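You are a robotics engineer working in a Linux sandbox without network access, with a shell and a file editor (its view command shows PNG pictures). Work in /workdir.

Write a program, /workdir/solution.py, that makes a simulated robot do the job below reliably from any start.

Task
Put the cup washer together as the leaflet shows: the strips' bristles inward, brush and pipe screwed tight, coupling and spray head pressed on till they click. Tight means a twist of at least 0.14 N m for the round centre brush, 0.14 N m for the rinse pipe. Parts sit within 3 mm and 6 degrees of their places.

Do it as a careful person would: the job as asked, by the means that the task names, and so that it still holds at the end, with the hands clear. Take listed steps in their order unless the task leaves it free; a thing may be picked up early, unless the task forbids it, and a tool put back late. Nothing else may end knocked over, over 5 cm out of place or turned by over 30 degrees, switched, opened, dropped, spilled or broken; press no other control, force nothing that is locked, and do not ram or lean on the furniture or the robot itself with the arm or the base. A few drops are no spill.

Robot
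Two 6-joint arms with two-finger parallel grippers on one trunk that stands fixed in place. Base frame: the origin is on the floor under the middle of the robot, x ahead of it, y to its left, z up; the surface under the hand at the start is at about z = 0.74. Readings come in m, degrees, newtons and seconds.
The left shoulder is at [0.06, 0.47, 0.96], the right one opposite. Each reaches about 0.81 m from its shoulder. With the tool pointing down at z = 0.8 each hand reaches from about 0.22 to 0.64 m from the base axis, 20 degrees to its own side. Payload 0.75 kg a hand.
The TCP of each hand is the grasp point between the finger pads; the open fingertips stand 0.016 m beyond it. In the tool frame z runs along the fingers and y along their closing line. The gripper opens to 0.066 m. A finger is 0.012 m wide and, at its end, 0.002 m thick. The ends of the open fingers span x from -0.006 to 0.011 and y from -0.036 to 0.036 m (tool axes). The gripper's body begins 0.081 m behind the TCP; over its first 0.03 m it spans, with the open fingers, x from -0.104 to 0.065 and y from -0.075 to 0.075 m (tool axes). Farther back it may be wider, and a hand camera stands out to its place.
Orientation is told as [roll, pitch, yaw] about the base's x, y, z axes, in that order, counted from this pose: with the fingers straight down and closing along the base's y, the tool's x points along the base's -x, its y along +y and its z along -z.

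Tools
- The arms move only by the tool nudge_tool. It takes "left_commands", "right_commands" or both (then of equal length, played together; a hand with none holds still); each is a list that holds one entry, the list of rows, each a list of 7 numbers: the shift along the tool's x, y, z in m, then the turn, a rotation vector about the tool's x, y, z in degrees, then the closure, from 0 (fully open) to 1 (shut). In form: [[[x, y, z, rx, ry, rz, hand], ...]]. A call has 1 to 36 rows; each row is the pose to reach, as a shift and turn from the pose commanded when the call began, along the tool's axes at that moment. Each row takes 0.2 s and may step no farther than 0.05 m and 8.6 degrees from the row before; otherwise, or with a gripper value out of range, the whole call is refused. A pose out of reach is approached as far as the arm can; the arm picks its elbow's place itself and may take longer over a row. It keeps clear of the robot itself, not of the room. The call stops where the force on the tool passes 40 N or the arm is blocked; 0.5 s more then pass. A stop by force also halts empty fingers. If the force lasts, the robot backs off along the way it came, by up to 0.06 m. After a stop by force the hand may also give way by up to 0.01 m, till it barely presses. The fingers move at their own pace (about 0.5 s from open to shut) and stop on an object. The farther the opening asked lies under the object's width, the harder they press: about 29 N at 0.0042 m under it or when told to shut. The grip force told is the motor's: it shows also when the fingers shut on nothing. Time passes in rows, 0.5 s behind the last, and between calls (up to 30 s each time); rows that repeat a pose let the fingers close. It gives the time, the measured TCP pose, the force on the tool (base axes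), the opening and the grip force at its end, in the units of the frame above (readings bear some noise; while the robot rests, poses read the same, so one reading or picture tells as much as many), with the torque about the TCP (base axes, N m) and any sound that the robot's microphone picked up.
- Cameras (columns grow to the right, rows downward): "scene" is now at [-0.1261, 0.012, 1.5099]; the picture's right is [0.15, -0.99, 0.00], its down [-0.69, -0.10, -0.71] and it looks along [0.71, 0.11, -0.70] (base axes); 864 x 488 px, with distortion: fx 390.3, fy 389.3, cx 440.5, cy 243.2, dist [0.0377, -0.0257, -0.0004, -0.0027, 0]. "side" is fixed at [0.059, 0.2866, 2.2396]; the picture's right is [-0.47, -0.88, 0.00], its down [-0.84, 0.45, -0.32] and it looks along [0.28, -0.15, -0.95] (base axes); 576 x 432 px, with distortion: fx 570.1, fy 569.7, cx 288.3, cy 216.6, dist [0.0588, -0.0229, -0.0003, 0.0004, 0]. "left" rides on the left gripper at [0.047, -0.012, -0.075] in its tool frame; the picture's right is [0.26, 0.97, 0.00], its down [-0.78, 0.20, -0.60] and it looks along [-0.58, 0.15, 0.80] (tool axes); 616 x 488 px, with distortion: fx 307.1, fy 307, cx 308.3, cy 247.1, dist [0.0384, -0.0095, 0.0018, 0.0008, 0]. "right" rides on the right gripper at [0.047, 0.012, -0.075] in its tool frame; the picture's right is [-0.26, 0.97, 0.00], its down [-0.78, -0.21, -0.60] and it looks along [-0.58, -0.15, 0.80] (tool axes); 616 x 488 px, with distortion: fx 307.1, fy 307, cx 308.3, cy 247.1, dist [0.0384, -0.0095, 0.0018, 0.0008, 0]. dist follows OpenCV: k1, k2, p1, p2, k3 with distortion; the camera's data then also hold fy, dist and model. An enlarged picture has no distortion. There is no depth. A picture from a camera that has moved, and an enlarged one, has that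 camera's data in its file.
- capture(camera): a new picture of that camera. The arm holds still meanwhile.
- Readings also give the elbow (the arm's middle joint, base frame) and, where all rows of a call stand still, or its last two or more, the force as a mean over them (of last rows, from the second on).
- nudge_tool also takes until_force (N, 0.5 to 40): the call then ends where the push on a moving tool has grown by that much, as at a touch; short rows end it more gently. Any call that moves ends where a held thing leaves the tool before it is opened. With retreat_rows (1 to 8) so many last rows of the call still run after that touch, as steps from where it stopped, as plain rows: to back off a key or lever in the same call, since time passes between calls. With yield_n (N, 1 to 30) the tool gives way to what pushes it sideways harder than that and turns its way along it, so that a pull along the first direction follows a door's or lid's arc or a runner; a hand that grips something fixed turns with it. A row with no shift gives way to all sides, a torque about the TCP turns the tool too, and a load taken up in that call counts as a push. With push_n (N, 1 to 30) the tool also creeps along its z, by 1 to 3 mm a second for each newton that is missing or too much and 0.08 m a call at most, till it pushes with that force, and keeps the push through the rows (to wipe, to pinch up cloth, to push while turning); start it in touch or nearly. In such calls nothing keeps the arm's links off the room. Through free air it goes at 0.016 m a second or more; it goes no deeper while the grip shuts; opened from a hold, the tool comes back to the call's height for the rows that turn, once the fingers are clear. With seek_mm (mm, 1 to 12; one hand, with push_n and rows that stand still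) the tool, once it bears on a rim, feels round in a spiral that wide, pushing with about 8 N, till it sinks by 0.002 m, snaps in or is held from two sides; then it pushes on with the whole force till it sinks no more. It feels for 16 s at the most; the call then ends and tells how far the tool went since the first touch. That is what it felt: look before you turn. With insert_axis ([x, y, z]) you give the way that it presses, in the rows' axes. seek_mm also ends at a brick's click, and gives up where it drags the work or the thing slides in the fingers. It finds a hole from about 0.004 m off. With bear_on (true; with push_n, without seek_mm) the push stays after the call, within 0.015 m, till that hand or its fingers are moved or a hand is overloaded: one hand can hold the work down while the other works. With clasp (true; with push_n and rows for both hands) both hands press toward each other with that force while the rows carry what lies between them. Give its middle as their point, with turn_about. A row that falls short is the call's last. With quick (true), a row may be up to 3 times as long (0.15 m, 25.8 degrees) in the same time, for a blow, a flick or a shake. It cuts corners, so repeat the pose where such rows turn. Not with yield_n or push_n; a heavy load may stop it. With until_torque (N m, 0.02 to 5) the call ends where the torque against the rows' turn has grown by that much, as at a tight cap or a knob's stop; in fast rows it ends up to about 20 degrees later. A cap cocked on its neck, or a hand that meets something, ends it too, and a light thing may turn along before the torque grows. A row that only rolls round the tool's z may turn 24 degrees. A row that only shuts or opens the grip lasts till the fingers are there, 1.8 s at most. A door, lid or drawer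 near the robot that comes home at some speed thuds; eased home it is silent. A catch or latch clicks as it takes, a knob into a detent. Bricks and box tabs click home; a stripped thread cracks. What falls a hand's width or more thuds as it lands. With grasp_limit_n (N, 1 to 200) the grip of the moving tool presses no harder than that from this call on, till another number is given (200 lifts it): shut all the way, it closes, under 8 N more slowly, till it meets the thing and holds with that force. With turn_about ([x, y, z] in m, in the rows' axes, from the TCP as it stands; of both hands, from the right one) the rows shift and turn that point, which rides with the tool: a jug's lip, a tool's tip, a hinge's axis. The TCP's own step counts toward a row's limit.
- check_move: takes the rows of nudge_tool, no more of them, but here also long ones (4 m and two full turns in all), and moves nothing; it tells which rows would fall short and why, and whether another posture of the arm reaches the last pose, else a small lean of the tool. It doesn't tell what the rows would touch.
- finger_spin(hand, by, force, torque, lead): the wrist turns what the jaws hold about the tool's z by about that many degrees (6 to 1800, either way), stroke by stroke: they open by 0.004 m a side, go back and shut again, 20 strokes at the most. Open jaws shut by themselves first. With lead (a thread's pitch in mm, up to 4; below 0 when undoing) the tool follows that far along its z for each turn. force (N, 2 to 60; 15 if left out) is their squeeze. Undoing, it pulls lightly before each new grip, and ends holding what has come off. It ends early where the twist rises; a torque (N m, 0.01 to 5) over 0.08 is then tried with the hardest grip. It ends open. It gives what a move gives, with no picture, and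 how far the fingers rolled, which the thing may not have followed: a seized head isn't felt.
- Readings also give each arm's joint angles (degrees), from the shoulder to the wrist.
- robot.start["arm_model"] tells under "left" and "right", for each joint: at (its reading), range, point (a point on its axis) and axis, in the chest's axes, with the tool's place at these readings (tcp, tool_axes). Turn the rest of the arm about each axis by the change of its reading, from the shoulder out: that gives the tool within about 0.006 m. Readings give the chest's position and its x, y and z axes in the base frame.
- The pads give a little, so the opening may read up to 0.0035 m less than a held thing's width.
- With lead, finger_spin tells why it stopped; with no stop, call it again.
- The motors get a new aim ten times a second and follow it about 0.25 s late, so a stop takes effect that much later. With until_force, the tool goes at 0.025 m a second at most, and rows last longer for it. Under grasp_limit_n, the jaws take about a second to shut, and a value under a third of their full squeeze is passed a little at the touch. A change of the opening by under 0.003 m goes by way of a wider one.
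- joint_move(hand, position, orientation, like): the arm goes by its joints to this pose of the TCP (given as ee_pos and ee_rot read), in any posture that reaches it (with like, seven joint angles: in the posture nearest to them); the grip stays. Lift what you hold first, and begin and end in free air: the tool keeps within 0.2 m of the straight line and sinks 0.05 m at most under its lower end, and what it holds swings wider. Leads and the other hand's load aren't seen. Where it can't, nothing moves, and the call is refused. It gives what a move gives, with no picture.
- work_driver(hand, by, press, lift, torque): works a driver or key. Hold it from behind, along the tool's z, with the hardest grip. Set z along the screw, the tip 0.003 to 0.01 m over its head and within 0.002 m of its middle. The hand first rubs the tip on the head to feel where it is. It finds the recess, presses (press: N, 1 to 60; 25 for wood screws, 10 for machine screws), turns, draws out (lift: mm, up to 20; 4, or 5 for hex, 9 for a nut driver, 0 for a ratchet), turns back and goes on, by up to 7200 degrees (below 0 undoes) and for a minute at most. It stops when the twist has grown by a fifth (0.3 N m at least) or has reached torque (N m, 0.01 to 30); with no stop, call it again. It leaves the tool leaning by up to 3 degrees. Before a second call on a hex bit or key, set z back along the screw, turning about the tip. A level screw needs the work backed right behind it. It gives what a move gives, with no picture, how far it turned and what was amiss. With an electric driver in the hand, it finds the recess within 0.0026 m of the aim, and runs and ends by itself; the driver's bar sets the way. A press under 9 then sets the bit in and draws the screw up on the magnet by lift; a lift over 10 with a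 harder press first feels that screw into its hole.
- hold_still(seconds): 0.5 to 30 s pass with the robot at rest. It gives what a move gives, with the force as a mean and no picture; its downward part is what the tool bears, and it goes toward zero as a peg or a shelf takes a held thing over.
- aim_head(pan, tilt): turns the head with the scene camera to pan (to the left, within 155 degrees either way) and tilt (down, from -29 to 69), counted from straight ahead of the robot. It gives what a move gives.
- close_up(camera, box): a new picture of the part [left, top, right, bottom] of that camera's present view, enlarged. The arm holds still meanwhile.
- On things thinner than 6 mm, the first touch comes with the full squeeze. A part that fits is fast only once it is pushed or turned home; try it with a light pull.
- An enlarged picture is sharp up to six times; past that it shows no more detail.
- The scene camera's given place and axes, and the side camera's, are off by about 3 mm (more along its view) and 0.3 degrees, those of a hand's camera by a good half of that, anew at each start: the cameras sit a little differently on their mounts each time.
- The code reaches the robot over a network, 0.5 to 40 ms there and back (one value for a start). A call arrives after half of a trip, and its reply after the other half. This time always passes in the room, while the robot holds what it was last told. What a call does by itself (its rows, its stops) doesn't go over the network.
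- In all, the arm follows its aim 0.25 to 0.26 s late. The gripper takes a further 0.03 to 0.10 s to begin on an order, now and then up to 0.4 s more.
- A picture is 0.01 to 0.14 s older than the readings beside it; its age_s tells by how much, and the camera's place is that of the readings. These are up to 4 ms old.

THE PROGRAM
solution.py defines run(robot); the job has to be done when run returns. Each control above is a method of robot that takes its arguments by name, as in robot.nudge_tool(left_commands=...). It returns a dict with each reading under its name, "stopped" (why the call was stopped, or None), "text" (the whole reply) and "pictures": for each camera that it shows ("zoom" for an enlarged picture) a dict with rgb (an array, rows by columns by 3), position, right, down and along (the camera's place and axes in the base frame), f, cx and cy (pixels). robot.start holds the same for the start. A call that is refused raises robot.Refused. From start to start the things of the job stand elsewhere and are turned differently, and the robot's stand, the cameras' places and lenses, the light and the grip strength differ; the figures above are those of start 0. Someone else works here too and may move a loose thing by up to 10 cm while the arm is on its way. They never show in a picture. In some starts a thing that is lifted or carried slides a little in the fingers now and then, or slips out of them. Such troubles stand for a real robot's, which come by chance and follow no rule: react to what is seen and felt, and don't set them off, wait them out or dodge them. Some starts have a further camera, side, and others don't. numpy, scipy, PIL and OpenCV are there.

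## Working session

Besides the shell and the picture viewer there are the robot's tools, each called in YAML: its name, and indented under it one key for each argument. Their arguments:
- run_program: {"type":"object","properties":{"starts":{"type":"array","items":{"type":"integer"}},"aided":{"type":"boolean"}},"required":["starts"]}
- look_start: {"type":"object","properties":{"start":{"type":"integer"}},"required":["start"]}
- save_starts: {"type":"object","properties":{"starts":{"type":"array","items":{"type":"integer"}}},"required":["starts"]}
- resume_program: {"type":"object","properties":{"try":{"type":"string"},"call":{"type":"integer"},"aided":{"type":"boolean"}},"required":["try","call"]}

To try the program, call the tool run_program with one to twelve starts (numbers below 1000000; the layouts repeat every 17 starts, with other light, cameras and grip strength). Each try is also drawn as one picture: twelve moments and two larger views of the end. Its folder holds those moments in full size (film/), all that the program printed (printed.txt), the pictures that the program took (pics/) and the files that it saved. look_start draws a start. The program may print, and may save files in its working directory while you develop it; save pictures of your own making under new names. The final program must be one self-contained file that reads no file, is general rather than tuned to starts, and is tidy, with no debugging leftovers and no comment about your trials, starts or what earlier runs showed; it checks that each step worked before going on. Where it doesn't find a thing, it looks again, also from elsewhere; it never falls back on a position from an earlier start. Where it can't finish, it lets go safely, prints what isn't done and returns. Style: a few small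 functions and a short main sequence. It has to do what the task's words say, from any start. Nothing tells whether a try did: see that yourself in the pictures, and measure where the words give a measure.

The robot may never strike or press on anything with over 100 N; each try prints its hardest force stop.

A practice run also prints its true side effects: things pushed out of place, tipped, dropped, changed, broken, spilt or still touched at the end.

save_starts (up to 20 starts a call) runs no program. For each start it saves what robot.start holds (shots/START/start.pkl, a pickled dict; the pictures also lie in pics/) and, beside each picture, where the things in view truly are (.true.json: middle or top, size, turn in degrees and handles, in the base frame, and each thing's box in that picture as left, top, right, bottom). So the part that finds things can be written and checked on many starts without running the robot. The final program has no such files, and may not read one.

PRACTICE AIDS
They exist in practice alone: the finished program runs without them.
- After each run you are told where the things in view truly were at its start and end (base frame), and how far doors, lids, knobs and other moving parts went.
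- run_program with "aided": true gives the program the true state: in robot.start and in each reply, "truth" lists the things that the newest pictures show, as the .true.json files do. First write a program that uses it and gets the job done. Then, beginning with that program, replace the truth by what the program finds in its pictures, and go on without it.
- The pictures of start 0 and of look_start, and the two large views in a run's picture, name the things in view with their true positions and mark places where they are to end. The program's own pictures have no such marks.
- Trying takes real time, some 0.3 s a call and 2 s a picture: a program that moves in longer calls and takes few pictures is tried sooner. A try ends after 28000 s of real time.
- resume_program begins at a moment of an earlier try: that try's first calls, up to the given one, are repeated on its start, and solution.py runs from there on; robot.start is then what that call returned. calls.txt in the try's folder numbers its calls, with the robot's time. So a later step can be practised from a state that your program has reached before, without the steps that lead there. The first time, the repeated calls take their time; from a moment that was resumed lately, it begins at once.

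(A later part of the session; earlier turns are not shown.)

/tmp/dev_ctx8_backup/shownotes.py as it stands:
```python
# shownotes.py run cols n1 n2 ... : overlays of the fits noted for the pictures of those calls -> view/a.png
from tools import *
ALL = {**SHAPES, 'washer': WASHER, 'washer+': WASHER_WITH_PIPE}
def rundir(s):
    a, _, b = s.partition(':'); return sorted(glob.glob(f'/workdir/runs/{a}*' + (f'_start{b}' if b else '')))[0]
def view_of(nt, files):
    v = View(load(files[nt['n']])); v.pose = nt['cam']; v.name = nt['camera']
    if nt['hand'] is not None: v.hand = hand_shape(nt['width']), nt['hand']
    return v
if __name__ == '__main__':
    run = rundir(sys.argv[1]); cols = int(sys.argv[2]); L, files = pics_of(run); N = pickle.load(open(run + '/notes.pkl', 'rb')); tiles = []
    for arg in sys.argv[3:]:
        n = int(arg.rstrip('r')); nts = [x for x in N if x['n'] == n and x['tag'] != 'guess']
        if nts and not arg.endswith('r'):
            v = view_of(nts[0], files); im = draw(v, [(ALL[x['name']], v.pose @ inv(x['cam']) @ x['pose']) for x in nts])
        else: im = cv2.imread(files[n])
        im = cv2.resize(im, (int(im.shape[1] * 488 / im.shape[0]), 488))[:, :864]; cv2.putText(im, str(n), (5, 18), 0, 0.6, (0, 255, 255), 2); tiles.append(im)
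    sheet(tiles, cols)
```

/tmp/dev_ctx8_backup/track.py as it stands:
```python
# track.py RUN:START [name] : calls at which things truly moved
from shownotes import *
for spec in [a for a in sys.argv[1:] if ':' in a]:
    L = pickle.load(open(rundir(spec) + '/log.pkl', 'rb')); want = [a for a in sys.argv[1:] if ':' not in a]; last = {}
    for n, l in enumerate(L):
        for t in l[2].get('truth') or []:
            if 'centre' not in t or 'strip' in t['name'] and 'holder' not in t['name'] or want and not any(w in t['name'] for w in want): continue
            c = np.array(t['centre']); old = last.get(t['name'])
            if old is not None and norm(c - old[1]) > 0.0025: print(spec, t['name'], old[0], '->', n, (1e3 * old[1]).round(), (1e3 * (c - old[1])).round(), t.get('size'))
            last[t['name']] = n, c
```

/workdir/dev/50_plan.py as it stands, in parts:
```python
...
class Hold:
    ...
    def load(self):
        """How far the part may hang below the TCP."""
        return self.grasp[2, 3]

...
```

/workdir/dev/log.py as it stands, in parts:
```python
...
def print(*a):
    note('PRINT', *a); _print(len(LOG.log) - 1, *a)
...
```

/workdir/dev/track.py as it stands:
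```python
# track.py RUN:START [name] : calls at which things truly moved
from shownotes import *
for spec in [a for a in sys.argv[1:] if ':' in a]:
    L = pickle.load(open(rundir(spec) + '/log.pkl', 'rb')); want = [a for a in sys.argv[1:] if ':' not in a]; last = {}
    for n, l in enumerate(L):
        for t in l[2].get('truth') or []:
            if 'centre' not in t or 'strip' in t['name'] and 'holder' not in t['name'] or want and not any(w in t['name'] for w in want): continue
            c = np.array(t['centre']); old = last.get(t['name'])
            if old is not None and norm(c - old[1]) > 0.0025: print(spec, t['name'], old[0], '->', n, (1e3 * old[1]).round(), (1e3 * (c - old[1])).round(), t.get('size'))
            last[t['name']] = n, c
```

run_program:
  starts: [170,172,176,177,178,180,181,182,183,184,185,186]
  aided: true

```text
start 170: the program ran to its end; ended at 1379 s after 791 calls; force stops 0; side effects: none; picture: runs/024_start170/film.png
truly, at the start (base frame, m): blue cup washer middle [0.483, 0.097, 0.817], turned -178.0 degrees; brush strip middle [0.654, 0.471, 0.826], turned -114.0 degrees; brush strip middle [0.633, 0.424, 0.826], turned -114.0 degrees; brush strip middle [0.612, 0.377, 0.826], turned -114.0 degrees; brush strip middle [0.59, 0.329, 0.826], turned -114.0 degrees; grey pot ring middle [0.405, 0.35, 0.757], turned -15.0 degrees; drain sieve middle [0.403, -0.091, 0.754], turned -177.0 degrees; orange tablet cage middle [0.431, -0.044, 0.759], turned -11.0 degrees; white valve sleeve middle [0.38, -0.311, 0.753], turned -26.0 degrees; green cup rest middle [0.374, -0.207, 0.749], turned 94.0 degrees; round centre brush middle [0.552, -0.07, 0.831], turned 63.0 degrees; brass hose coupling middle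 [0.29, 0.201, 0.768], turned -167.0 degrees; rinse pipe middle [0.512, -0.15, 0.818], turned 63.0 degrees; yellow spray head middle [0.283, -0.1, 0.751], turned 52.0 degrees; peg holder middle [0.533, -0.107, 0.755], turned -117.0 degrees; mustard dip middle [0.365, -0.39, 0.751], turned -93.0 degrees
truly, at the end (base frame, m): blue cup washer middle [0.415, 0.127, 0.817], turned -156.0 degrees; brush strip middle [0.518, 0.138, 0.844], turned -111.0 degrees; brush strip middle [0.433, 0.17, 0.844], turned 69.0 degrees; brush strip middle [0.459, 0.112, 0.844], turned 159.0 degrees; brush strip middle [0.491, 0.197, 0.844], turned -21.0 degrees; grey pot ring middle [0.475, 0.155, 0.901], turned 158.0 degrees; drain sieve middle [0.286, 0.127, 0.788], turned 3.0 degrees; orange tablet cage middle [0.37, 0.166, 0.793], turned 24.0 degrees; white valve sleeve middle [0.347, 0.097, 0.821], turned 146.0 degrees; green cup rest middle [0.348, 0.097, 0.843], turned 25.0 degrees; round centre brush middle [0.476, 0.154, 0.856], turned 171.0 degrees; brass hose coupling middle [0.327, 0.029, 0.808], turned 157.0 degrees; rinse pipe middle [0.348, 0.097, 0.849], turned 112.0 degrees; yellow spray head middle [0.348, 0.097, 0.908], turned 77.0 degrees; herb dip middle [0.365, -0.485, 0.751], turned -89.0 degrees; brown pizza box right front ear middle [0.332, -0.641, 0.741], turned to -0.0 degrees (shut 90.0, open 0.0)
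truly, parts that move: brown pizza box right front ear turns from 90 (shut) to 0 (open) degrees: -0 at the start, -0 to -0 on the way, -0 at the end
791 The cup washer is put together.

start 172: the program ran to its end; ended at 1561 s after 837 calls; force stops 0; side effects: none; picture: runs/024_start172/film.png
truly, at the start (base frame, m): blue cup washer middle [0.527, 0.018, 0.817], turned 88.0 degrees; brush strip middle [0.475, 0.398, 0.826], turned -93.0 degrees; brush strip middle [0.473, 0.346, 0.826], turned -93.0 degrees; brush strip middle [0.47, 0.294, 0.826], turned -93.0 degrees; brush strip middle [0.468, 0.242, 0.826], turned -93.0 degrees; grey pot ring middle [0.345, 0.284, 0.757], turned -1.0 degrees; drain sieve middle [0.377, -0.178, 0.754], turned 44.0 degrees; orange tablet cage middle [0.283, 0.064, 0.759], turned 110.0 degrees; white valve sleeve middle [0.607, -0.405, 0.753], turned -6.0 degrees; green cup rest middle [0.393, -0.286, 0.749], turned -112.0 degrees; round centre brush middle [0.627, -0.23, 0.831], turned 110.0 degrees; brass hose coupling middle [0.395, 0.161, 0.768], turned -101.0 degrees; rinse pipe middle [0.658, -0.314, 0.818], turned 110.0 degrees; yellow spray head middle [0.402, -0.036, 0.751], turned 142.0 degrees; salt stick middle [0.515, -0.465, 0.751], turned 178.0 degrees; mustard dip middle [0.365, -0.49, 0.751], turned -93.0 degrees
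truly, at the end (base frame, m): blue cup washer middle [0.378, -0.03, 0.817], turned 111.0 degrees; brush strip middle [0.36, -0.072, 0.844], turned 66.0 degrees; brush strip middle [0.383, -0.132, 0.844], turned 156.0 degrees; brush strip middle [0.42, -0.049, 0.844], turned -24.0 degrees; brush strip middle [0.444, -0.109, 0.844], turned -114.0 degrees; grey pot ring middle [0.402, -0.09, 0.901], turned 142.0 degrees; drain sieve middle [0.384, 0.099, 0.788], turned 106.0 degrees; orange tablet cage middle [0.418, 0.015, 0.793], turned -129.0 degrees; white valve sleeve middle [0.351, 0.04, 0.821], turned -89.0 degrees; green cup rest middle [0.351, 0.04, 0.843], turned 21.0 degrees; round centre brush middle [0.402, -0.091, 0.856], turned 141.0 degrees; brass hose coupling middle [0.284, 0.063, 0.808], turned -79.0 degrees; rinse pipe middle [0.351, 0.039, 0.849], turned 133.0 degrees; yellow spray head middle [0.351, 0.039, 0.908], turned 115.0 degrees; herb dip middle [0.365, -0.585, 0.751], turned -89.0 degrees; mustard dip middle [0.365, -0.49, 0.751], turned -93.0 degrees
837 The cup washer is put together.

start 176: the program ran to its end; ended at 1407 s after 774 calls; force stops 0; side effects: none; picture: runs/024_start176/film.png
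truly, at the start (base frame, m): blue cup washer middle [0.564, -0.006, 0.817], turned -116.0 degrees; brush strip middle [0.592, 0.391, 0.826], turned -90.0 degrees; brush strip middle [0.592, 0.339, 0.826], turned -90.0 degrees; brush strip middle [0.593, 0.287, 0.826], turned -90.0 degrees; brush strip middle [0.593, 0.235, 0.826], turned -90.0 degrees; grey pot ring middle [0.415, 0.257, 0.757], turned 98.0 degrees; drain sieve middle [0.305, 0.036, 0.754], turned 40.0 degrees; orange tablet cage middle [0.362, 0.022, 0.759], turned 24.0 degrees; white valve sleeve middle [0.299, -0.129, 0.753], turned -32.0 degrees; green cup rest middle [0.445, -0.366, 0.749], turned -12.0 degrees; round centre brush middle [0.57, -0.245, 0.831], turned 93.0 degrees; brass hose coupling middle [0.3, 0.22, 0.768], turned 93.0 degrees; rinse pipe middle [0.575, -0.334, 0.818], turned 93.0 degrees; yellow spray head middle [0.386, -0.155, 0.751], turned 65.0 degrees; steel collar middle [0.59, 0.69, 0.761], turned 90.0 degrees; white bearing ring middle [0.59, 0.745, 0.767], turned 90.0 degrees
truly, at the end (base frame, m): blue cup washer middle [0.365, -0.004, 0.817], turned -101.0 degrees; brush strip middle [0.34, 0.035, 0.844], turned 125.0 degrees; brush strip middle [0.403, 0.023, 0.844], turned -146.0 degrees; brush strip middle [0.415, 0.085, 0.844], turned -56.0 degrees; brush strip middle [0.352, 0.098, 0.844], turned 34.0 degrees; grey pot ring middle [0.377, 0.061, 0.901], turned 162.0 degrees; drain sieve middle [0.292, -0.11, 0.788], turned 49.0 degrees; orange tablet cage middle [0.307, -0.02, 0.793], turned 22.0 degrees; white valve sleeve middle [0.351, -0.077, 0.821], turned -63.0 degrees; green cup rest middle [0.351, -0.077, 0.843], turned -101.0 degrees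; round centre brush middle [0.377, 0.06, 0.856], turned 131.0 degrees; brass hose coupling middle [0.395, -0.132, 0.808], turned 127.0 degrees; rinse pipe middle [0.351, -0.077, 0.849], turned 52.0 degrees; yellow spray head middle [0.351, -0.077, 0.908], turned 67.0 degrees; herb dip middle [0.365, -0.585, 0.751], turned -89.0 degrees; mustard dip middle [0.365, -0.49, 0.751], turned -93.0 degrees
774 The cup washer is put together.

start 177: the program ran to its end; ended at 1462 s after 820 calls; force stops 0; side effects: none; picture: runs/024_start177/film.png
truly, at the start (base frame, m): blue cup washer middle [0.493, -0.006, 0.817], turned 166.0 degrees; brush strip middle [0.578, 0.375, 0.826], turned -71.0 degrees; brush strip middle [0.595, 0.326, 0.826], turned -71.0 degrees; brush strip middle [0.612, 0.277, 0.826], turned -71.0 degrees; brush strip middle [0.629, 0.227, 0.826], turned -71.0 degrees; grey pot ring middle [0.436, 0.272, 0.757], turned 59.0 degrees; drain sieve middle [0.283, 0.059, 0.754], turned -152.0 degrees; orange tablet cage middle [0.539, -0.165, 0.759], turned -38.0 degrees; white valve sleeve middle [0.443, -0.179, 0.753], turned 177.0 degrees; green cup rest middle [0.361, -0.31, 0.749], turned -169.0 degrees; round centre brush middle [0.654, -0.205, 0.831], turned 73.0 degrees; brass hose coupling middle [0.274, -0.205, 0.768], turned -9.0 degrees; rinse pipe middle [0.627, -0.291, 0.818], turned 73.0 degrees; yellow spray head middle [0.515, -0.289, 0.751], turned -97.0 degrees; peg holder middle [0.641, -0.245, 0.755], turned -107.0 degrees
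truly, at the end (base frame, m): blue cup washer middle [0.4, 0.119, 0.817], turned -174.0 degrees; brush strip middle [0.438, 0.091, 0.844], turned 141.0 degrees; brush strip middle [0.43, 0.155, 0.844], turned 51.0 degrees; brush strip middle [0.494, 0.162, 0.844], turned -39.0 degrees; brush strip middle [0.501, 0.098, 0.844], turned -129.0 degrees; grey pot ring middle [0.465, 0.127, 0.901], turned -170.0 degrees; drain sieve middle [0.278, 0.158, 0.788], turned 55.0 degrees; orange tablet cage middle [0.369, 0.17, 0.793], turned 141.0 degrees; white valve sleeve middle [0.326, 0.11, 0.821], turned 94.0 degrees; green cup rest middle [0.327, 0.111, 0.843], turned 96.0 degrees; round centre brush middle [0.466, 0.126, 0.856], turned 92.0 degrees; brass hose coupling middle [0.287, 0.052, 0.808], turned 26.0 degrees; rinse pipe middle [0.327, 0.111, 0.849], turned 137.0 degrees; yellow spray head middle [0.327, 0.111, 0.908], turned 50.0 degrees; herb dip middle [0.365, -0.585, 0.751], turned -89.0 degrees; mustard dip middle [0.365, -0.49, 0.751], turned -93.0 degrees
16 Trouble: the cage is not where it was seen
35 Trouble: stopped in row 10 (right hand): the held thing left the tool; the commanded pose is now the measured one
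772 Trouble: stopped in row 10 (right hand): the held thing left the tool; the commanded pose is now the measured one
820 The cup washer is put together.

start 178: the program ran to its end; ended at 1422 s after 794 calls; force stops 0; side effects: none; picture: runs/024_start178/film.png
truly, at the start (base frame, m): blue cup washer middle [0.474, 0.133, 0.817], turned -86.0 degrees; brush strip middle [0.573, 0.505, 0.826], turned -96.0 degrees; brush strip middle [0.568, 0.453, 0.826], turned -96.0 degrees; brush strip middle [0.563, 0.402, 0.826], turned -96.0 degrees; brush strip middle [0.557, 0.35, 0.826], turned -96.0 degrees; grey pot ring middle [0.404, 0.477, 0.757], turned -149.0 degrees; drain sieve middle [0.603, 0.193, 0.754], turned -53.0 degrees; orange tablet cage middle [0.352, 0.163, 0.759], turned 179.0 degrees; white valve sleeve middle [0.288, -0.221, 0.753], turned 99.0 degrees; green cup rest middle [0.372, -0.1, 0.749], turned 16.0 degrees; round centre brush middle [0.557, -0.133, 0.831], turned 62.0 degrees; brass hose coupling middle [0.345, 0.025, 0.768], turned 112.0 degrees; rinse pipe middle [0.514, -0.212, 0.818], turned 62.0 degrees; yellow spray head middle [0.277, -0.092, 0.751], turned -139.0 degrees; peg holder middle [0.537, -0.17, 0.755], turned -118.0 degrees; brush strip holder middle [0.571, 0.427, 0.757], turned -96.0 degrees
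truly, at the end (base frame, m): blue cup washer middle [0.395, 0.032, 0.817], turned -89.0 degrees; brush strip middle [0.361, 0.129, 0.844], turned 46.0 degrees; brush strip middle [0.362, 0.066, 0.844], turned 136.0 degrees; brush strip middle [0.425, 0.13, 0.844], turned -44.0 degrees; brush strip middle [0.426, 0.066, 0.844], turned -134.0 degrees; grey pot ring middle [0.394, 0.097, 0.901], turned 168.0 degrees; drain sieve middle [0.345, -0.087, 0.788], turned -94.0 degrees; orange tablet cage middle [0.342, 0.005, 0.793], turned 151.0 degrees; white valve sleeve middle [0.396, -0.043, 0.821], turned 5.0 degrees; green cup rest middle [0.396, -0.043, 0.843], turned -89.0 degrees; round centre brush middle [0.394, 0.098, 0.856], turned 153.0 degrees; brass hose coupling middle [0.451, -0.087, 0.808], turned 139.0 degrees; rinse pipe middle [0.396, -0.042, 0.849], turned 1.0 degrees; yellow spray head middle [0.396, -0.042, 0.908], turned -66.0 degrees; herb dip middle [0.365, -0.485, 0.751], turned -89.0 degrees; brown pizza box right front ear middle [0.332, -0.641, 0.741], turned to -0.0 degrees (shut 90.0, open 0.0)
truly, parts that move: brown pizza box right front ear turns from 90 (shut) to 0 (open) degrees: -0 at the start, -0 to -0 on the way, -0 at the end
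210 Trouble: stopped in row 7 (right hand): the held thing left the tool; the commanded pose is now the measured one
794 The cup washer is put together.

start 180: the program ran to its end; ended at 1953 s after 992 calls; force stops 0; side effects: none; picture: runs/024_start180/film.png
truly, at the start (base frame, m): blue cup washer middle [0.635, 0.096, 0.817], turned 177.0 degrees; brush strip middle [0.591, 0.42, 0.826], turned -89.0 degrees; brush strip middle [0.592, 0.368, 0.826], turned -89.0 degrees; brush strip middle [0.592, 0.316, 0.826], turned -89.0 degrees; brush strip middle [0.593, 0.264, 0.826], turned -89.0 degrees; grey pot ring middle [0.437, 0.338, 0.757], turned -156.0 degrees; drain sieve middle [0.405, -0.205, 0.754], turned 98.0 degrees; orange tablet cage middle [0.512, -0.113, 0.759], turned 18.0 degrees; white valve sleeve middle [0.744, -0.246, 0.753], turned 137.0 degrees; green cup rest middle [0.416, -0.297, 0.749], turned 15.0 degrees; round centre brush middle [0.656, -0.112, 0.831], turned 52.0 degrees; brass hose coupling middle [0.426, 0.141, 0.768], turned -129.0 degrees; rinse pipe middle [0.6, -0.182, 0.818], turned 52.0 degrees; yellow spray head middle [0.557, -0.289, 0.751], turned 34.0 degrees; peg holder middle [0.63, -0.145, 0.755], turned -128.0 degrees; mustard dip middle [0.465, -0.44, 0.751], turned -93.0 degrees
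truly, at the end (base frame, m): blue cup washer middle [0.417, 0.036, 0.817], turned -89.0 degrees; brush strip middle [0.383, 0.134, 0.844], turned 46.0 degrees; brush strip middle [0.448, 0.135, 0.844], turned -42.0 degrees; brush strip middle [0.448, 0.07, 0.844], turned -134.0 degrees; brush strip middle [0.384, 0.07, 0.844], turned 136.0 degrees; grey pot ring middle [0.417, 0.102, 0.901], turned -97.0 degrees; drain sieve middle [0.367, -0.082, 0.788], turned -8.0 degrees; orange tablet cage middle [0.364, 0.01, 0.793], turned -173.0 degrees; white valve sleeve middle [0.418, -0.037, 0.821], turned 138.0 degrees; green cup rest middle [0.604, -0.391, 0.763], turned -87.0 degrees; round centre brush middle [0.416, 0.102, 0.856], turned 78.0 degrees; brass hose coupling middle [0.473, -0.083, 0.808], turned -163.0 degrees; rinse pipe middle [0.418, -0.038, 0.849], turned 66.0 degrees; yellow spray head middle [0.557, -0.289, 0.751], turned 34.0 degrees; herb dip middle [0.465, -0.535, 0.751], turned -89.0 degrees; mustard dip middle [0.465, -0.44, 0.751], turned -93.0 degrees
786 Trouble: the rest is not where it was seen
817 Trouble: the rest is not where it was seen
848 Trouble: the rest is not where it was seen
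878 Trouble: the rest is not seen
905 Trouble: the rest is not seen
932 Trouble: the rest is not seen
959 Trouble: the rest is not seen
986 Trouble: the rest is not seen
992 Not done: rest, head

start 181: the program ran to its end; ended at 1443 s after 811 calls; force stops 0; side effects: none; picture: runs/024_start181/film.png
truly, at the start (base frame, m): blue cup washer middle [0.505, 0.082, 0.817], turned 174.0 degrees; brush strip middle [0.61, 0.402, 0.826], turned -96.0 degrees; brush strip middle [0.604, 0.351, 0.826], turned -96.0 degrees; brush strip middle [0.599, 0.299, 0.826], turned -96.0 degrees; brush strip middle [0.593, 0.247, 0.826], turned -96.0 degrees; grey pot ring middle [0.441, 0.353, 0.757], turned 81.0 degrees; drain sieve middle [0.289, 0.201, 0.754], turned -65.0 degrees; orange tablet cage middle [0.403, -0.217, 0.759], turned 161.0 degrees; white valve sleeve middle [0.309, -0.049, 0.753], turned -114.0 degrees; green cup rest middle [0.339, -0.316, 0.749], turned -74.0 degrees; round centre brush middle [0.596, -0.124, 0.831], turned 103.0 degrees; brass hose coupling middle [0.347, 0.225, 0.768], turned 86.0 degrees; rinse pipe middle [0.617, -0.211, 0.818], turned 103.0 degrees; yellow spray head middle [0.478, -0.11, 0.751], turned -97.0 degrees; peg holder middle [0.606, -0.165, 0.755], turned -77.0 degrees; white bearing ring middle [0.59, 0.745, 0.767], turned 90.0 degrees
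truly, at the end (base frame, m): blue cup washer middle [0.409, 0.083, 0.817], turned -131.0 degrees; brush strip middle [0.407, 0.129, 0.844], turned 94.0 degrees; brush strip middle [0.455, 0.088, 0.844], turned -176.0 degrees; brush strip middle [0.448, 0.179, 0.844], turned 4.0 degrees; brush strip middle [0.497, 0.137, 0.844], turned -86.0 degrees; grey pot ring middle [0.452, 0.132, 0.901], turned -80.0 degrees; drain sieve middle [0.293, 0.027, 0.788], turned -131.0 degrees; orange tablet cage middle [0.352, 0.098, 0.793], turned -40.0 degrees; white valve sleeve middle [0.361, 0.027, 0.821], turned 145.0 degrees; green cup rest middle [0.361, 0.027, 0.843], turned -131.0 degrees; round centre brush middle [0.452, 0.133, 0.856], turned 130.0 degrees; brass hose coupling middle [0.372, -0.043, 0.808], turned -15.0 degrees; rinse pipe middle [0.361, 0.027, 0.849], turned 131.0 degrees; yellow spray head middle [0.361, 0.027, 0.908], turned -78.0 degrees; herb dip middle [0.365, -0.585, 0.751], turned -89.0 degrees; mustard dip middle [0.365, -0.49, 0.751], turned -93.0 degrees
811 The cup washer is put together.

start 182: the program ran to its end; ended at 1523 s after 835 calls; force stops 0; side effects: none; picture: runs/024_start182/film.png
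truly, at the start (base frame, m): blue cup washer middle [0.526, 0.017, 0.817], turned 165.0 degrees; brush strip middle [0.627, 0.399, 0.826], turned -102.0 degrees; brush strip middle [0.616, 0.348, 0.826], turned -102.0 degrees; brush strip middle [0.606, 0.297, 0.826], turned -102.0 degrees; brush strip middle [0.596, 0.246, 0.826], turned -102.0 degrees; grey pot ring middle [0.368, 0.324, 0.757], turned 172.0 degrees; drain sieve middle [0.295, -0.294, 0.754], turned -24.0 degrees; orange tablet cage middle [0.431, -0.129, 0.759], turned -168.0 degrees; white valve sleeve middle [0.33, 0.078, 0.753], turned 85.0 degrees; green cup rest middle [0.384, -0.38, 0.749], turned -5.0 degrees; round centre brush middle [0.61, -0.271, 0.831], turned 56.0 degrees; brass hose coupling middle [0.467, 0.173, 0.768], turned 143.0 degrees; rinse pipe middle [0.559, -0.345, 0.818], turned 56.0 degrees; yellow spray head middle [0.535, -0.145, 0.751], turned -15.0 degrees; mustard dip middle [0.365, -0.49, 0.751], turned -93.0 degrees; salt stick middle [0.515, -0.465, 0.751], turned 178.0 degrees
truly, at the end (base frame, m): blue cup washer middle [0.41, 0.008, 0.817], turned 124.0 degrees; brush strip middle [0.438, -0.091, 0.844], turned 169.0 degrees; brush strip middle [0.455, -0.002, 0.844], turned -11.0 degrees; brush strip middle [0.402, -0.037, 0.844], turned 79.0 degrees; brush strip middle [0.491, -0.055, 0.844], turned -101.0 degrees; grey pot ring middle [0.447, -0.046, 0.901], turned -107.0 degrees; drain sieve middle [0.389, 0.135, 0.788], turned -146.0 degrees; orange tablet cage middle [0.44, 0.06, 0.793], turned 98.0 degrees; white valve sleeve middle [0.37, 0.07, 0.821], turned 104.0 degrees; green cup rest middle [0.369, 0.069, 0.843], turned 33.0 degrees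; round centre brush middle [0.447, -0.047, 0.856], turned 118.0 degrees; brass hose coupling middle [0.299, 0.078, 0.808], turned 71.0 degrees; rinse pipe middle [0.369, 0.07, 0.849], turned 92.0 degrees; yellow spray head middle [0.369, 0.07, 0.908], turned -27.0 degrees; herb dip middle [0.365, -0.585, 0.751], turned -89.0 degrees; mustard dip middle [0.365, -0.49, 0.751], turned -93.0 degrees
835 The cup washer is put together.

start 183: the program ran to its end; ended at 1832 s after 1043 calls; force stops 0; side effects: none; picture: runs/024_start183/film.png
truly, at the start (base frame, m): blue cup washer middle [0.528, 0.033, 0.817], turned 40.0 degrees; brush strip middle [0.549, 0.388, 0.826], turned -114.0 degrees; brush strip middle [0.528, 0.341, 0.826], turned -114.0 degrees; brush strip middle [0.506, 0.293, 0.826], turned -114.0 degrees; brush strip middle [0.485, 0.246, 0.826], turned -114.0 degrees; grey pot ring middle [0.356, 0.36, 0.757], turned 95.0 degrees; drain sieve middle [0.29, -0.309, 0.754], turned -2.0 degrees; orange tablet cage middle [0.328, -0.109, 0.759], turned 66.0 degrees; white valve sleeve middle [0.644, -0.434, 0.753], turned 85.0 degrees; green cup rest middle [0.496, -0.243, 0.749], turned 55.0 degrees; round centre brush middle [0.638, -0.248, 0.831], turned 95.0 degrees; brass hose coupling middle [0.38, -0.218, 0.768], turned 32.0 degrees; rinse pipe middle [0.645, -0.338, 0.818], turned 95.0 degrees; yellow spray head middle [0.279, -0.216, 0.751], turned -10.0 degrees; mustard dip middle [0.365, -0.49, 0.751], turned -93.0 degrees; salt stick middle [0.515, -0.465, 0.751], turned 178.0 degrees
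truly, at the end (base frame, m): blue cup washer middle [0.411, -0.081, 0.817], turned -28.0 degrees; brush strip middle [0.366, -0.094, 0.844], turned -163.0 degrees; brush strip middle [0.339, -0.007, 0.844], turned 17.0 degrees; brush strip middle [0.396, -0.037, 0.844], turned -73.0 degrees; brush strip middle [0.309, -0.064, 0.844], turned 107.0 degrees; grey pot ring middle [0.353, -0.05, 0.901], turned 137.0 degrees; drain sieve middle [0.492, -0.182, 0.788], turned -27.0 degrees; orange tablet cage middle [0.409, -0.141, 0.793], turned 122.0 degrees; white valve sleeve middle [0.477, -0.115, 0.821], turned 178.0 degrees; green cup rest middle [0.476, -0.116, 0.843], turned 152.0 degrees; round centre brush middle [0.352, -0.051, 0.856], turned 33.0 degrees; brass hose coupling middle [0.542, -0.089, 0.808], turned 135.0 degrees; rinse pipe middle [0.476, -0.116, 0.849], turned 95.0 degrees; yellow spray head middle [0.476, -0.116, 0.908], turned 135.0 degrees; herb dip middle [0.365, -0.585, 0.751], turned -89.0 degrees; mustard dip middle [0.365, -0.49, 0.751], turned -93.0 degrees
742 Trouble: the rest is not where it was seen
1043 The cup washer is put together.

start 184: the program ran to its end; ended at 1339 s after 750 calls; force stops 0; side effects: none; picture: runs/024_start184/film.png
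truly, at the start (base frame, m): blue cup washer middle [0.489, 0.053, 0.817], turned -88.0 degrees; brush strip middle [0.631, 0.446, 0.826], turned -96.0 degrees; brush strip middle [0.626, 0.394, 0.826], turned -96.0 degrees; brush strip middle [0.621, 0.343, 0.826], turned -96.0 degrees; brush strip middle [0.616, 0.291, 0.826], turned -96.0 degrees; grey pot ring middle [0.38, 0.35, 0.757], turned 179.0 degrees; drain sieve middle [0.303, -0.116, 0.754], turned -120.0 degrees; orange tablet cage middle [0.347, -0.027, 0.759], turned -176.0 degrees; white valve sleeve middle [0.512, -0.133, 0.753], turned 153.0 degrees; green cup rest middle [0.367, -0.266, 0.749], turned 13.0 degrees; round centre brush middle [0.537, -0.235, 0.831], turned 97.0 degrees; brass hose coupling middle [0.337, 0.102, 0.768], turned 35.0 degrees; rinse pipe middle [0.548, -0.325, 0.818], turned 97.0 degrees; yellow spray head middle [0.454, -0.195, 0.751], turned 60.0 degrees; peg holder middle [0.542, -0.277, 0.755], turned -83.0 degrees; mustard dip middle [0.365, -0.44, 0.751], turned -93.0 degrees
truly, at the end (base frame, m): blue cup washer middle [0.412, 0.034, 0.817], turned -96.0 degrees; brush strip middle [0.447, 0.064, 0.844], turned -140.0 degrees; brush strip middle [0.383, 0.071, 0.844], turned 129.0 degrees; brush strip middle [0.39, 0.135, 0.844], turned 39.0 degrees; brush strip middle [0.453, 0.129, 0.844], turned -51.0 degrees; grey pot ring middle [0.418, 0.1, 0.901], turned -128.0 degrees; drain sieve middle [0.349, -0.079, 0.788], turned 58.0 degrees; orange tablet cage middle [0.356, 0.014, 0.793], turned 24.0 degrees; white valve sleeve middle [0.405, -0.04, 0.821], turned 127.0 degrees; green cup rest middle [0.404, -0.04, 0.843], turned -95.0 degrees; round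 centre brush middle [0.418, 0.1, 0.856], turned -151.0 degrees; brass hose coupling middle [0.454, -0.091, 0.808], turned -15.0 degrees; rinse pipe middle [0.405, -0.04, 0.849], turned 51.0 degrees; yellow spray head middle [0.405, -0.04, 0.908], turned -171.0 degrees; herb dip middle [0.365, -0.535, 0.751], turned -89.0 degrees; mustard dip middle [0.365, -0.44, 0.751], turned -93.0 degrees
16 Trouble: the cage is not where it was seen
750 The cup washer is put together.

start 185: the program ran to its end; ended at 1402 s after 750 calls; force stops 0; side effects: none; picture: runs/024_start185/film.png
truly, at the start (base frame, m): blue cup washer middle [0.491, 0.068, 0.817], turned -3.0 degrees; brush strip middle [0.661, 0.379, 0.826], turned -96.0 degrees; brush strip middle [0.656, 0.327, 0.826], turned -96.0 degrees; brush strip middle [0.651, 0.275, 0.826], turned -96.0 degrees; brush strip middle [0.645, 0.224, 0.826], turned -96.0 degrees; grey pot ring middle [0.435, 0.294, 0.757], turned 6.0 degrees; drain sieve middle [0.384, -0.103, 0.754], turned -49.0 degrees; orange tablet cage middle [0.433, -0.059, 0.759], turned 89.0 degrees; white valve sleeve middle [0.463, -0.268, 0.753], turned -143.0 degrees; green cup rest middle [0.323, -0.354, 0.749], turned -54.0 degrees; round centre brush middle [0.612, -0.149, 0.831], turned 69.0 degrees; brass hose coupling middle [0.297, 0.135, 0.768], turned -157.0 degrees; rinse pipe middle [0.579, -0.233, 0.818], turned 69.0 degrees; yellow spray head middle [0.405, -0.25, 0.751], turned -139.0 degrees; peg holder middle [0.597, -0.189, 0.755], turned -111.0 degrees; mustard dip middle [0.365, -0.49, 0.751], turned -93.0 degrees
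truly, at the end (base frame, m): blue cup washer middle [0.391, -0.004, 0.817], turned -55.0 degrees; brush strip middle [0.308, 0.057, 0.844], turned 79.0 degrees; brush strip middle [0.346, 0.005, 0.844], turned 170.0 degrees; brush strip middle [0.361, 0.094, 0.844], turned -10.0 degrees; brush strip middle [0.398, 0.042, 0.844], turned -100.0 degrees; grey pot ring middle [0.353, 0.049, 0.901], turned 114.0 degrees; drain sieve middle [0.415, -0.131, 0.788], turned -148.0 degrees; orange tablet cage middle [0.361, -0.057, 0.793], turned 47.0 degrees; white valve sleeve middle [0.433, -0.065, 0.821], turned -169.0 degrees; green cup rest middle [0.434, -0.065, 0.843], turned 125.0 degrees; round centre brush middle [0.353, 0.05, 0.856], turned 100.0 degrees; brass hose coupling middle [0.504, -0.072, 0.808], turned 147.0 degrees; rinse pipe middle [0.433, -0.065, 0.849], turned 94.0 degrees; yellow spray head middle [0.433, -0.065, 0.908], turned -87.0 degrees; herb dip middle [0.365, -0.585, 0.751], turned -89.0 degrees; mustard dip middle [0.365, -0.49, 0.751], turned -93.0 degrees
750 The cup washer is put together.

start 186: the program ran to its end; ended at 1463 s after 824 calls; force stops 0; side effects: none; picture: runs/024_start186/film.png
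truly, at the start (base frame, m): blue cup washer middle [0.448, 0.106, 0.817], turned -89.0 degrees; brush strip middle [0.549, 0.462, 0.826], turned -80.0 degrees; brush strip middle [0.559, 0.411, 0.826], turned -80.0 degrees; brush strip middle [0.568, 0.36, 0.826], turned -80.0 degrees; brush strip middle [0.578, 0.309, 0.826], turned -80.0 degrees; grey pot ring middle [0.385, 0.408, 0.757], turned 96.0 degrees; drain sieve middle [0.288, -0.031, 0.754], turned 85.0 degrees; orange tablet cage middle [0.586, 0.198, 0.759], turned -29.0 degrees; white valve sleeve middle [0.578, -0.085, 0.753], turned -158.0 degrees; green cup rest middle [0.301, -0.155, 0.749], turned -16.0 degrees; round centre brush middle [0.433, -0.128, 0.831], turned 107.0 degrees; brass hose coupling middle [0.32, 0.185, 0.768], turned 17.0 degrees; rinse pipe middle [0.459, -0.214, 0.818], turned 107.0 degrees; yellow spray head middle [0.301, -0.275, 0.751], turned 171.0 degrees; peg holder middle [0.445, -0.168, 0.755], turned -73.0 degrees; mustard dip middle [0.315, -0.39, 0.751], turned -93.0 degrees
truly, at the end (base frame, m): blue cup washer middle [0.391, 0.054, 0.817], turned -123.0 degrees; brush strip middle [0.381, 0.1, 0.844], turned 102.0 degrees; brush strip middle [0.47, 0.12, 0.844], turned -78.0 degrees; brush strip middle [0.416, 0.154, 0.844], turned 12.0 degrees; brush strip middle [0.436, 0.065, 0.844], turned -168.0 degrees; grey pot ring middle [0.426, 0.11, 0.901], turned -68.0 degrees; drain sieve middle [0.284, -0.017, 0.788], turned 47.0 degrees; orange tablet cage middle [0.331, 0.061, 0.793], turned 105.0 degrees; white valve sleeve middle [0.351, -0.009, 0.821], turned -103.0 degrees; green cup rest middle [0.35, -0.009, 0.843], turned 147.0 degrees;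 round centre brush middle [0.426, 0.11, 0.856], turned -153.0 degrees; brass hose coupling middle [0.372, -0.076, 0.808], turned -112.0 degrees; rinse pipe middle [0.351, -0.008, 0.849], turned -117.0 degrees; yellow spray head middle [0.351, -0.008, 0.908], turned -13.0 degrees; herb dip middle [0.315, -0.485, 0.751], turned -89.0 degrees; brown pizza box right front ear middle [0.282, -0.641, 0.741], turned to -0.0 degrees (shut 90.0, open 0.0)
truly, parts that move: brown pizza box right front ear turns from 90 (shut) to 0 (open) degrees: -0 at the start, -0 to -0 on the way, -0 at the end
824 The cup washer is put together.
```

```bash
cd /workdir && export OMP_NUM_THREADS=1 OPENBLAS_NUM_THREADS=1
cat dev/d.sh; dev/d.sh 024 180 770 830 | cut -c1-220 | head -90; python3 dev/track.py 024:180 "green cup rest" | head -20
```

```text
#!/bin/bash
# d.sh run start from to [extra grep -v pattern]
awk -v a=$3 -v b=$4 '$1>=a && $1<=b' /workdir/runs/$1*_start$2/detail.txt | grep -v "${5:- lock }" | cut -c1-150
770 t1413 entered [-0.4 -0.3 -11.8 -0.4 0.3 0.4]
771 t1414 slid 91.2 8 0 7.4
772 t1416 slid 83.9 14.8 0 13.7
773 t1418 slid 70.1 25 0 25.7
774 t1420 slid 44.4 25 0 24.5
775 t1422 slid 19.9 19.9 0 18.9
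779 t1426 refine r sleeve 0.78 [0.1 0.4 0.2 0 -0.8 -0] 
780 t1426 refine l sleeve 0.00 [0 0 0 0 0 0] 
781 t1426 refine s sleeve 0.00 [0 -0 0 0 0 0] 
781 t1426 inspected [0.2 0.4 0.2] lean [-0.7 0.2] yaw 0 0.16
784 t1439 STEP rest
784 t1439 hold rest right 10 0.026
786 t1444 spot r rest 0.27 [7.7 10.3 1.2 -0 0 -4.7]
786 t1444 PRINT Trouble: the rest is not where it was seen
815 t1515 STEP rest
815 t1515 hold rest right 10 0.026
817 t1524 spot r rest 0.33 [-11 1.6 0.3 0 -0 -6.8]
817 t1524 PRINT Trouble: the rest is not where it was seen
024:180 green cup rest 178 -> 179 [ 417. -297.  749.] [-1.  0. 13.] [0.092, 0.092, 0.018]
024:180 green cup rest 179 -> 180 [ 416. -297.  762.] [  0.   1. 206.] [0.092, 0.092, 0.018]
024:180 green cup rest 180 -> 181 [ 416. -296.  968.] [ 180.  -98. -186.] [0.092, 0.092, 0.018]
024:180 green cup rest 181 -> 182 [ 596. -394.  782.] [  5.   0. -13.] [0.092, 0.092, 0.018]
024:180 green cup rest 187 -> 188 [ 604. -394.  767.] [ 1.  2. -2.] [0.092, 0.092, 0.018]
024:180 green cup rest 189 -> 190 [ 606. -392.  765.] [-2.  1. -2.] [0.092, 0.092, 0.018]
```

```bash
cd /workdir && export OMP_NUM_THREADS=1 OPENBLAS_NUM_THREADS=1 && grep -E "STEP|PRINT|plan|aside|hold|towed" runs/024_start183/detail.txt | cut -c1-200 | tail -60; python3 dev/track.py 024:183 "green cup rest" | head -20
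```

```text
106 t203 aside sieve right [0.28 0.008] [0 0 1]
125 t245 hold sieve left 10 0.012
165 t312 STEP coupling
165 t312 aside coupling right [0.28 0.02] [0 0 1]
187 t358 hold coupling left 0 0.028
224 t427 STEP brush
224 t427 hold brush right 20 0.026
313 t612 STEP strip
313 t612 plan 1.82 ['socket', 'coupling', 'socket', 'socket', 'boss', 'socket'] 16 []
331 t646 towed [-2.2 2.1 -0 0 0 -2.6]
331 t646 plan 1.34 ['coupling', 'socket', 'socket'] 12 []
352 t687 towed [2.8 1.3 -0 0 0 0.5]
352 t687 plan 0.94 ['socket', 'socket'] 6 []
352 t687 plan 1.02 ['boss', 'socket'] 9 []
352 t687 plan 1.24 ['coupling', 'socket', 'boss'] 9 []
352 t687 plan 2.92 [] 1 []
352 t687 hold strip left 15 0.006
419 t788 STEP strip
419 t788 plan 0.94 ['socket', 'socket'] 6 []
419 t788 plan 1.02 ['boss', 'socket'] 9 []
419 t788 plan 1.26 ['coupling', 'socket', 'boss'] 9 []
419 t788 plan 2.91 [] 1 []
419 t788 hold strip left 10 0.006
465 t863 STEP strip
465 t863 plan 0.94 ['socket', 'socket'] 6 []
465 t863 plan 1.02 ['boss', 'socket'] 9 []
465 t863 plan 1.27 ['coupling', 'socket', 'boss'] 9 []
465 t863 plan 2.91 [] 1 []
465 t863 hold strip left 35 0.006
575 t1014 STEP strip
575 t1014 plan 0.94 ['socket', 'socket'] 6 []
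575 t1014 plan 1.02 ['boss', 'socket'] 9 []
575 t1014 plan 1.27 ['coupling', 'socket', 'boss'] 9 []
592 t1048 towed [-3.8 -4.1 -0 0 0 1]
592 t1048 plan 0.86 ['socket', 'socket'] 5 []
613 t1085 towed [3.1 -4.5 -0 0 0 -0.6]
613 t1085 plan 0.76 ['socket'] 4 []
633 t1122 towed [4.6 -3.4 -0 0 0 -4]
633 t1122 hold strip left 20 0.024
684 t1197 STEP ring
684 t1197 hold ring left 0 0.021
740 t1271 STEP pipe
740 t1271 plan 0.56 ['socket', 'boss'] 11 ['rest']
740 t1271 aside rest right [0.448 -0.328] [0 0 1]
742 t1278 PRINT Trouble: the rest is not where it was seen
753 t1291 STEP pipe
753 t1291 plan 0.56 ['socket', 'boss'] 11 ['rest']
753 t1291 aside rest right [0.448 -0.328] [0 0 1]
775 t1338 plan 0.41 ['socket', 'boss'] 11 []
794 t1373 towed [6.3 9.1 -0 0 0 -5.5]
794 t1373 plan 0.16 ['boss'] 4 []
811 t1404 towed [-7.5 6.9 0 0 0 0.5]
811 t1404 hold pipe right 10 0.014
913 t1614 STEP sleeve
913 t1614 hold sleeve right 30 0.024
960 t1691 STEP rest
960 t1691 hold rest right 10 0.026
1009 t1773 STEP head
1009 t1773 hold head right 0 0.024
1043 t1831 PRINT The cup washer is put together.
024:183 green cup rest 740 -> 741 [ 496. -243.  749.] [28. 49.  0.] [0.092, 0.092, 0.018]
024:183 green cup rest 761 -> 762 [ 525. -194.  749.] [-1. -1. 12.] [0.092, 0.092, 0.018]
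024:183 green cup rest 762 -> 763 [ 524. -195.  761.] [  1.   0. 209.] [0.092, 0.092, 0.018]
024:183 green cup rest 763 -> 764 [ 525. -195.  970.] [ -83. -134. -192.] [0.092, 0.092, 0.018]
024:183 green cup rest 764 -> 765 [ 442. -329.  778.] [  2.   0. -23.] [0.092, 0.092, 0.018]
024:183 green cup rest 765 -> 766 [ 444. -329.  755.] [ 1.  1. -6.] [0.092, 0.092, 0.018]
024:183 green cup rest 969 -> 970 [ 447. -328.  749.] [-1.  0. 14.] [0.092, 0.092, 0.018]
024:183 green cup rest 970 -> 971 [ 446. -328.  763.] [  2.   1. 206.] [0.092, 0.092, 0.018]
024:183 green cup rest 972 -> 973 [ 448. -327.  969.] [ 29. 213. -20.] [0.092, 0.092, 0.018]
024:183 green cup rest 977 -> 978 [ 477. -114.  946.] [ -2.  -1. -21.] [0.092, 0.092, 0.018]
024:183 green cup rest 983 -> 984 [ 474. -116.  924.] [ 0. -1. -5.] [0.092, 0.092, 0.018]
024:183 green cup rest 987 -> 988 [ 474. -119.  921.] [3. 3. 7.] [0.092, 0.092, 0.018]
024:183 green cup rest 988 -> 989 [ 477. -116.  928.] [ 0.  0. -3.] [0.092, 0.092, 0.018]
024:183 green cup rest 989 -> 990 [ 477. -116.  925.] [-1. -1. -7.] [0.092, 0.092, 0.018]
024:183 green cup rest 992 -> 993 [ 476. -117.  915.] [ 1.  1. -5.] [0.092, 0.092, 0.018]
024:183 green cup rest 993 -> 994 [ 477. -116.  910.] [-1.  0. -9.] [0.092, 0.092, 0.018]
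024:183 green cup rest 994 -> 995 [ 476. -116.  901.] [  0.   0. -15.] [0.092, 0.092, 0.018]
024:183 green cup rest 995 -> 996 [ 476. -116.  886.] [  1.   0. -23.] [0.092, 0.092, 0.018]
024:183 green cup rest 996 -> 997 [ 477. -116.  863.] [  0.   0. -18.] [0.092, 0.092, 0.018]
```

```bash
cd /workdir && export OMP_NUM_THREADS=1 OPENBLAS_NUM_THREADS=1 && dev/d.sh 024 180 160 200 | head -40; ls runs/024_start180/pics | head -8; cat dev/stack.py | head -30; python3 dev/stack.py "024:180 786 817"
```

```text
160 t301 entered [-0.2 0.3 -5.5 0.2 -0 -0.1]
161 t302 slid 11.5 8 0 7.9
162 t304 slid 3.6 3.6 0 2.2
163 t305 slid 1.4 1.4 0 1
164 t306 HEARD heard: snap
164 t306 pressed 8 [-0.3 0.3 -1.5 0.2 0.1 -0.1] True
170 t322 STEP brush
170 t322 plan 1.52 ['socket', 'socket', 'socket', 'socket', 'boss', 'boss', 'boss', 'boss'] 34 ['rest']
170 t322 aside rest right [0.592 -0.4] [0 0 1]
173 t334 spot r rest 0.74 [-5.2 3 -0 -0 0 0.3]
175 t336 spot r rest 0.73 [-0.2 -0.1 0.1 -0 0.1 0]
178 t340 took right rest 0.0242 0.026
184 t356 slid 19.3 8 0 0
185 t357 slid 19.3 3 3 -0
186 t359 slid 19.3 3 6 0.3
187 t360 slid 19.1 3 9 2.5
188 t361 slid 16.6 5 9 2.2
193 t372 plan 1.37 ['socket', 'socket', 'socket', 'socket', 'boss', 'boss', 'boss', 'boss'] 34 []
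200 t387 took left socket 0.0317 0.031
000_left.json
000_left.png
000_right.json
000_right.png
000_scene.json
000_scene.png
000_side.json
000_side.png
# stack.py "RUN:START n n n" "RUN:START n n" ... : one row of overlays for each -> view/a.png
import sys, subprocess, cv2, numpy as np
rows = []
for spec in sys.argv[1:]:
    run, *ns = spec.split(); subprocess.run(['python3', '/workdir/dev/shownotes.py', run, str(len(ns)), *ns], check=True); rows.append(cv2.imread('/workdir/view/a.png'))
W = max(i.shape[1] for i in rows); cv2.imwrite('/workdir/view/a.png', np.vstack([np.pad(i, ((0, 0), (0, W - i.shape[1]), (0, 0))) for i in rows]))
```

View /workdir/view/a.png

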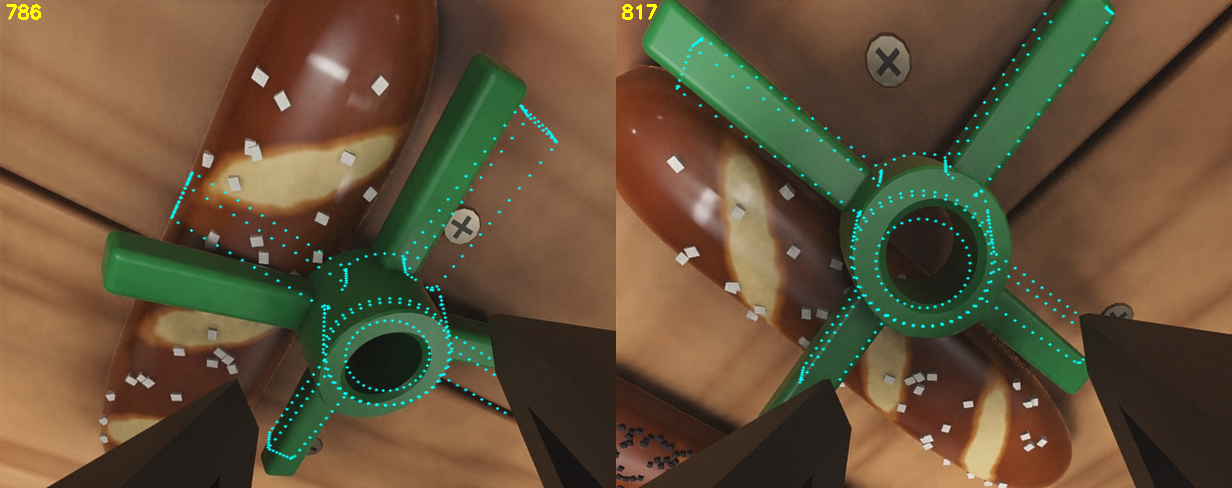

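```bash
cd /workdir && export OMP_NUM_THREADS=1 OPENBLAS_NUM_THREADS=1 && cat dev/t_survey.py; cat dev/state.py; python3 - <<'E'
import pickle
log=pickle.load(open('runs/024_start180/log.pkl','rb'))
for i,(n,kw,d) in enumerate(log[:18]): print(i,n,{k:v for k,v in kw.items() if 'commands' not in k})
E
ls runs/024_start180/pics | sed -n 9,24p
```

```text
# t_survey.py RUN:START ... : re-run the first survey on the logged tiles; prints errors, draws room
from shownotes import *
import tools
def resurvey(spec, verbose=True):
    run = rundir(spec); L, files = pics_of(run); N = pickle.load(open(run + '/notes.pkl', 'rb'))
    ns = sorted({x['n'] for x in N if x['tag'] == 'guess'})[:2]; start = int(run.split('start')[-1])
    cell = Cell(Stub(start % 17)); cell.rig.state = L[ns[0]][2]['rig']; views = []
    for n in ns:
        v = view_of([x for x in N if x['n'] == n][0], files); views.append((v, likeness(v)))
    things = {(t['name'], tuple(t['centre'])): t for l in L[:ns[1] + 1] for t in l[2].get('truth') or []}.values(); G = []
    tools.note = lambda tag, *a: G.append(a); out = []
    for name in MARKS:
        for part in [p for p in cell.parts if p.name == name]:
            G.clear(); place_found(cell, part, detect(cell, part, views, False, SURE)); T = tposes(things, name)
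            err = lambda pose: min([norm((pose - t)[:2, 3]) * 1e3 for t in T], default=999)
            good = [g for g in G if err(g[2]) < 15]; bad = [g for g in G if err(g[2]) >= 15]; key = lambda g: g[-1]
            f = lambda gs: '-' if not gs else '%.2f(%.2f,%.2f)' % (lambda g: (g[-1], g[3], g[5]))(max(gs, key=key))
            out.append(f"{name[:3]} {'NONE' if part.pose is None else 'ok' if err(part.pose) < 15 else 'WRONG%.2f,%.2f' % tuple(part.pose[:2, 3])} {f(good)}/{f(bad)}")
    cell.room = measure_room(cell, views)
    if verbose: print(spec, '|'.join(out))
    return cell, views
if __name__ == '__main__':
    tiles = []
    for spec in sys.argv[1:]:
        cell, views = resurvey(spec)
        top = np.zeros((*GRID.shape[:2], 3), np.uint8); fine = cv2.resize(GRID, None, fx=2.8, fy=2.8); top = np.zeros((*fine.shape[:2], 3), np.uint8)
        for v, m in views:
            px = v.project(fine); top[v.frames(px)] = sample(v.rgb, px)[v.frames(px)]
        top[cv2.resize(cell.room, fine.shape[1::-1], interpolation=cv2.INTER_NEAREST) == 0, 1] += 70
        tiles.append(np.ascontiguousarray(top[::-1, ::-1, ::-1]))
    sheet(tiles, 2)
# state(RUN:START, call) -> a Cell with the true places of that moment (upright parts), for planning tests
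from shownotes import *
import mock
def state(spec, n):
    run = rundir(spec); L = pickle.load(open(run + '/log.pkl', 'rb')); start = int(run.split('start')[-1]); cell = Cell(Stub(start % 17)); last = {}
    for l in L[:n + 1]:
        for name in {t['name'] for t in l[2].get('truth') or []}:
            ts = [t for t in l[2]['truth'] if t['name'] == name]
            if name != 'brush strip' or len(ts) == 4: last[name] = ts
    things = [t for ts in last.values() for t in ts]; cell.rig.place_washer(twasher(things))
    for name in MARKS:
        for part, pose in zip([p for p in cell.parts if p.name == name], tposes(things, name)):
            if norm((pose - cell.seat(part))[:2, 3]) < 0.01 or name == 'strip' and pose[2, 3] > 0.77: part.seated = part.done = True
            else: place_found(cell, part, pose)
    c0 = Cell(Stub(start % 17))
    for name in MARKS:
        for part, pose in zip([p for p in c0.parts if p.name == name], tposes(layout(start % 17), name)): place_found(c0, part, pose)
    cell.room = mock.room_for(start % 17, c0, None); cell.table = cell.room > 0
    return cell
0 start {}
1 joint_move {'hand': 'left', 'position': [0.28, 0.55, 1.08], 'orientation': [1.5902773407317584e-15, -1.2722218725854067e-14, 20.000000000000004]}
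2 joint_move {'hand': 'right', 'position': [0.28, -0.55, 1.08], 'orientation': [-1.5902773407317584e-15, -1.2722218725854067e-14, -20.000000000000004]}
3 aim_head {'pan': 0, 'tilt': 50}
4 close_up {'camera': 'scene', 'box': [0, 0, 864, 488]}
5 close_up {'camera': 'scene', 'box': [264, 113, 535, 266]}
6 nudge_tool {}
7 close_up {'camera': 'left', 'box': [0, 0, 616, 488]}
8 nudge_tool {}
9 nudge_tool {}
10 close_up {'camera': 'right', 'box': [0, 0, 616, 488]}
11 nudge_tool {}
12 nudge_tool {}
13 close_up {'camera': 'scene', 'box': [263, 115, 536, 269]}
14 close_up {'camera': 'scene', 'box': [85, 121, 495, 353]}
15 close_up {'camera': 'scene', 'box': [315, 121, 726, 352]}
16 nudge_tool {}
17 close_up {'camera': 'right', 'box': [138, 5, 446, 249]}
004_zoom.json
004_zoom.png
005_zoom.json
005_zoom.png
008_zoom.json
008_zoom.png
012_zoom.json
012_zoom.png
016_zoom.json
016_zoom.png
017_zoom.json
017_zoom.png
018_zoom.json
018_zoom.png
022_zoom.json
022_zoom.png
```

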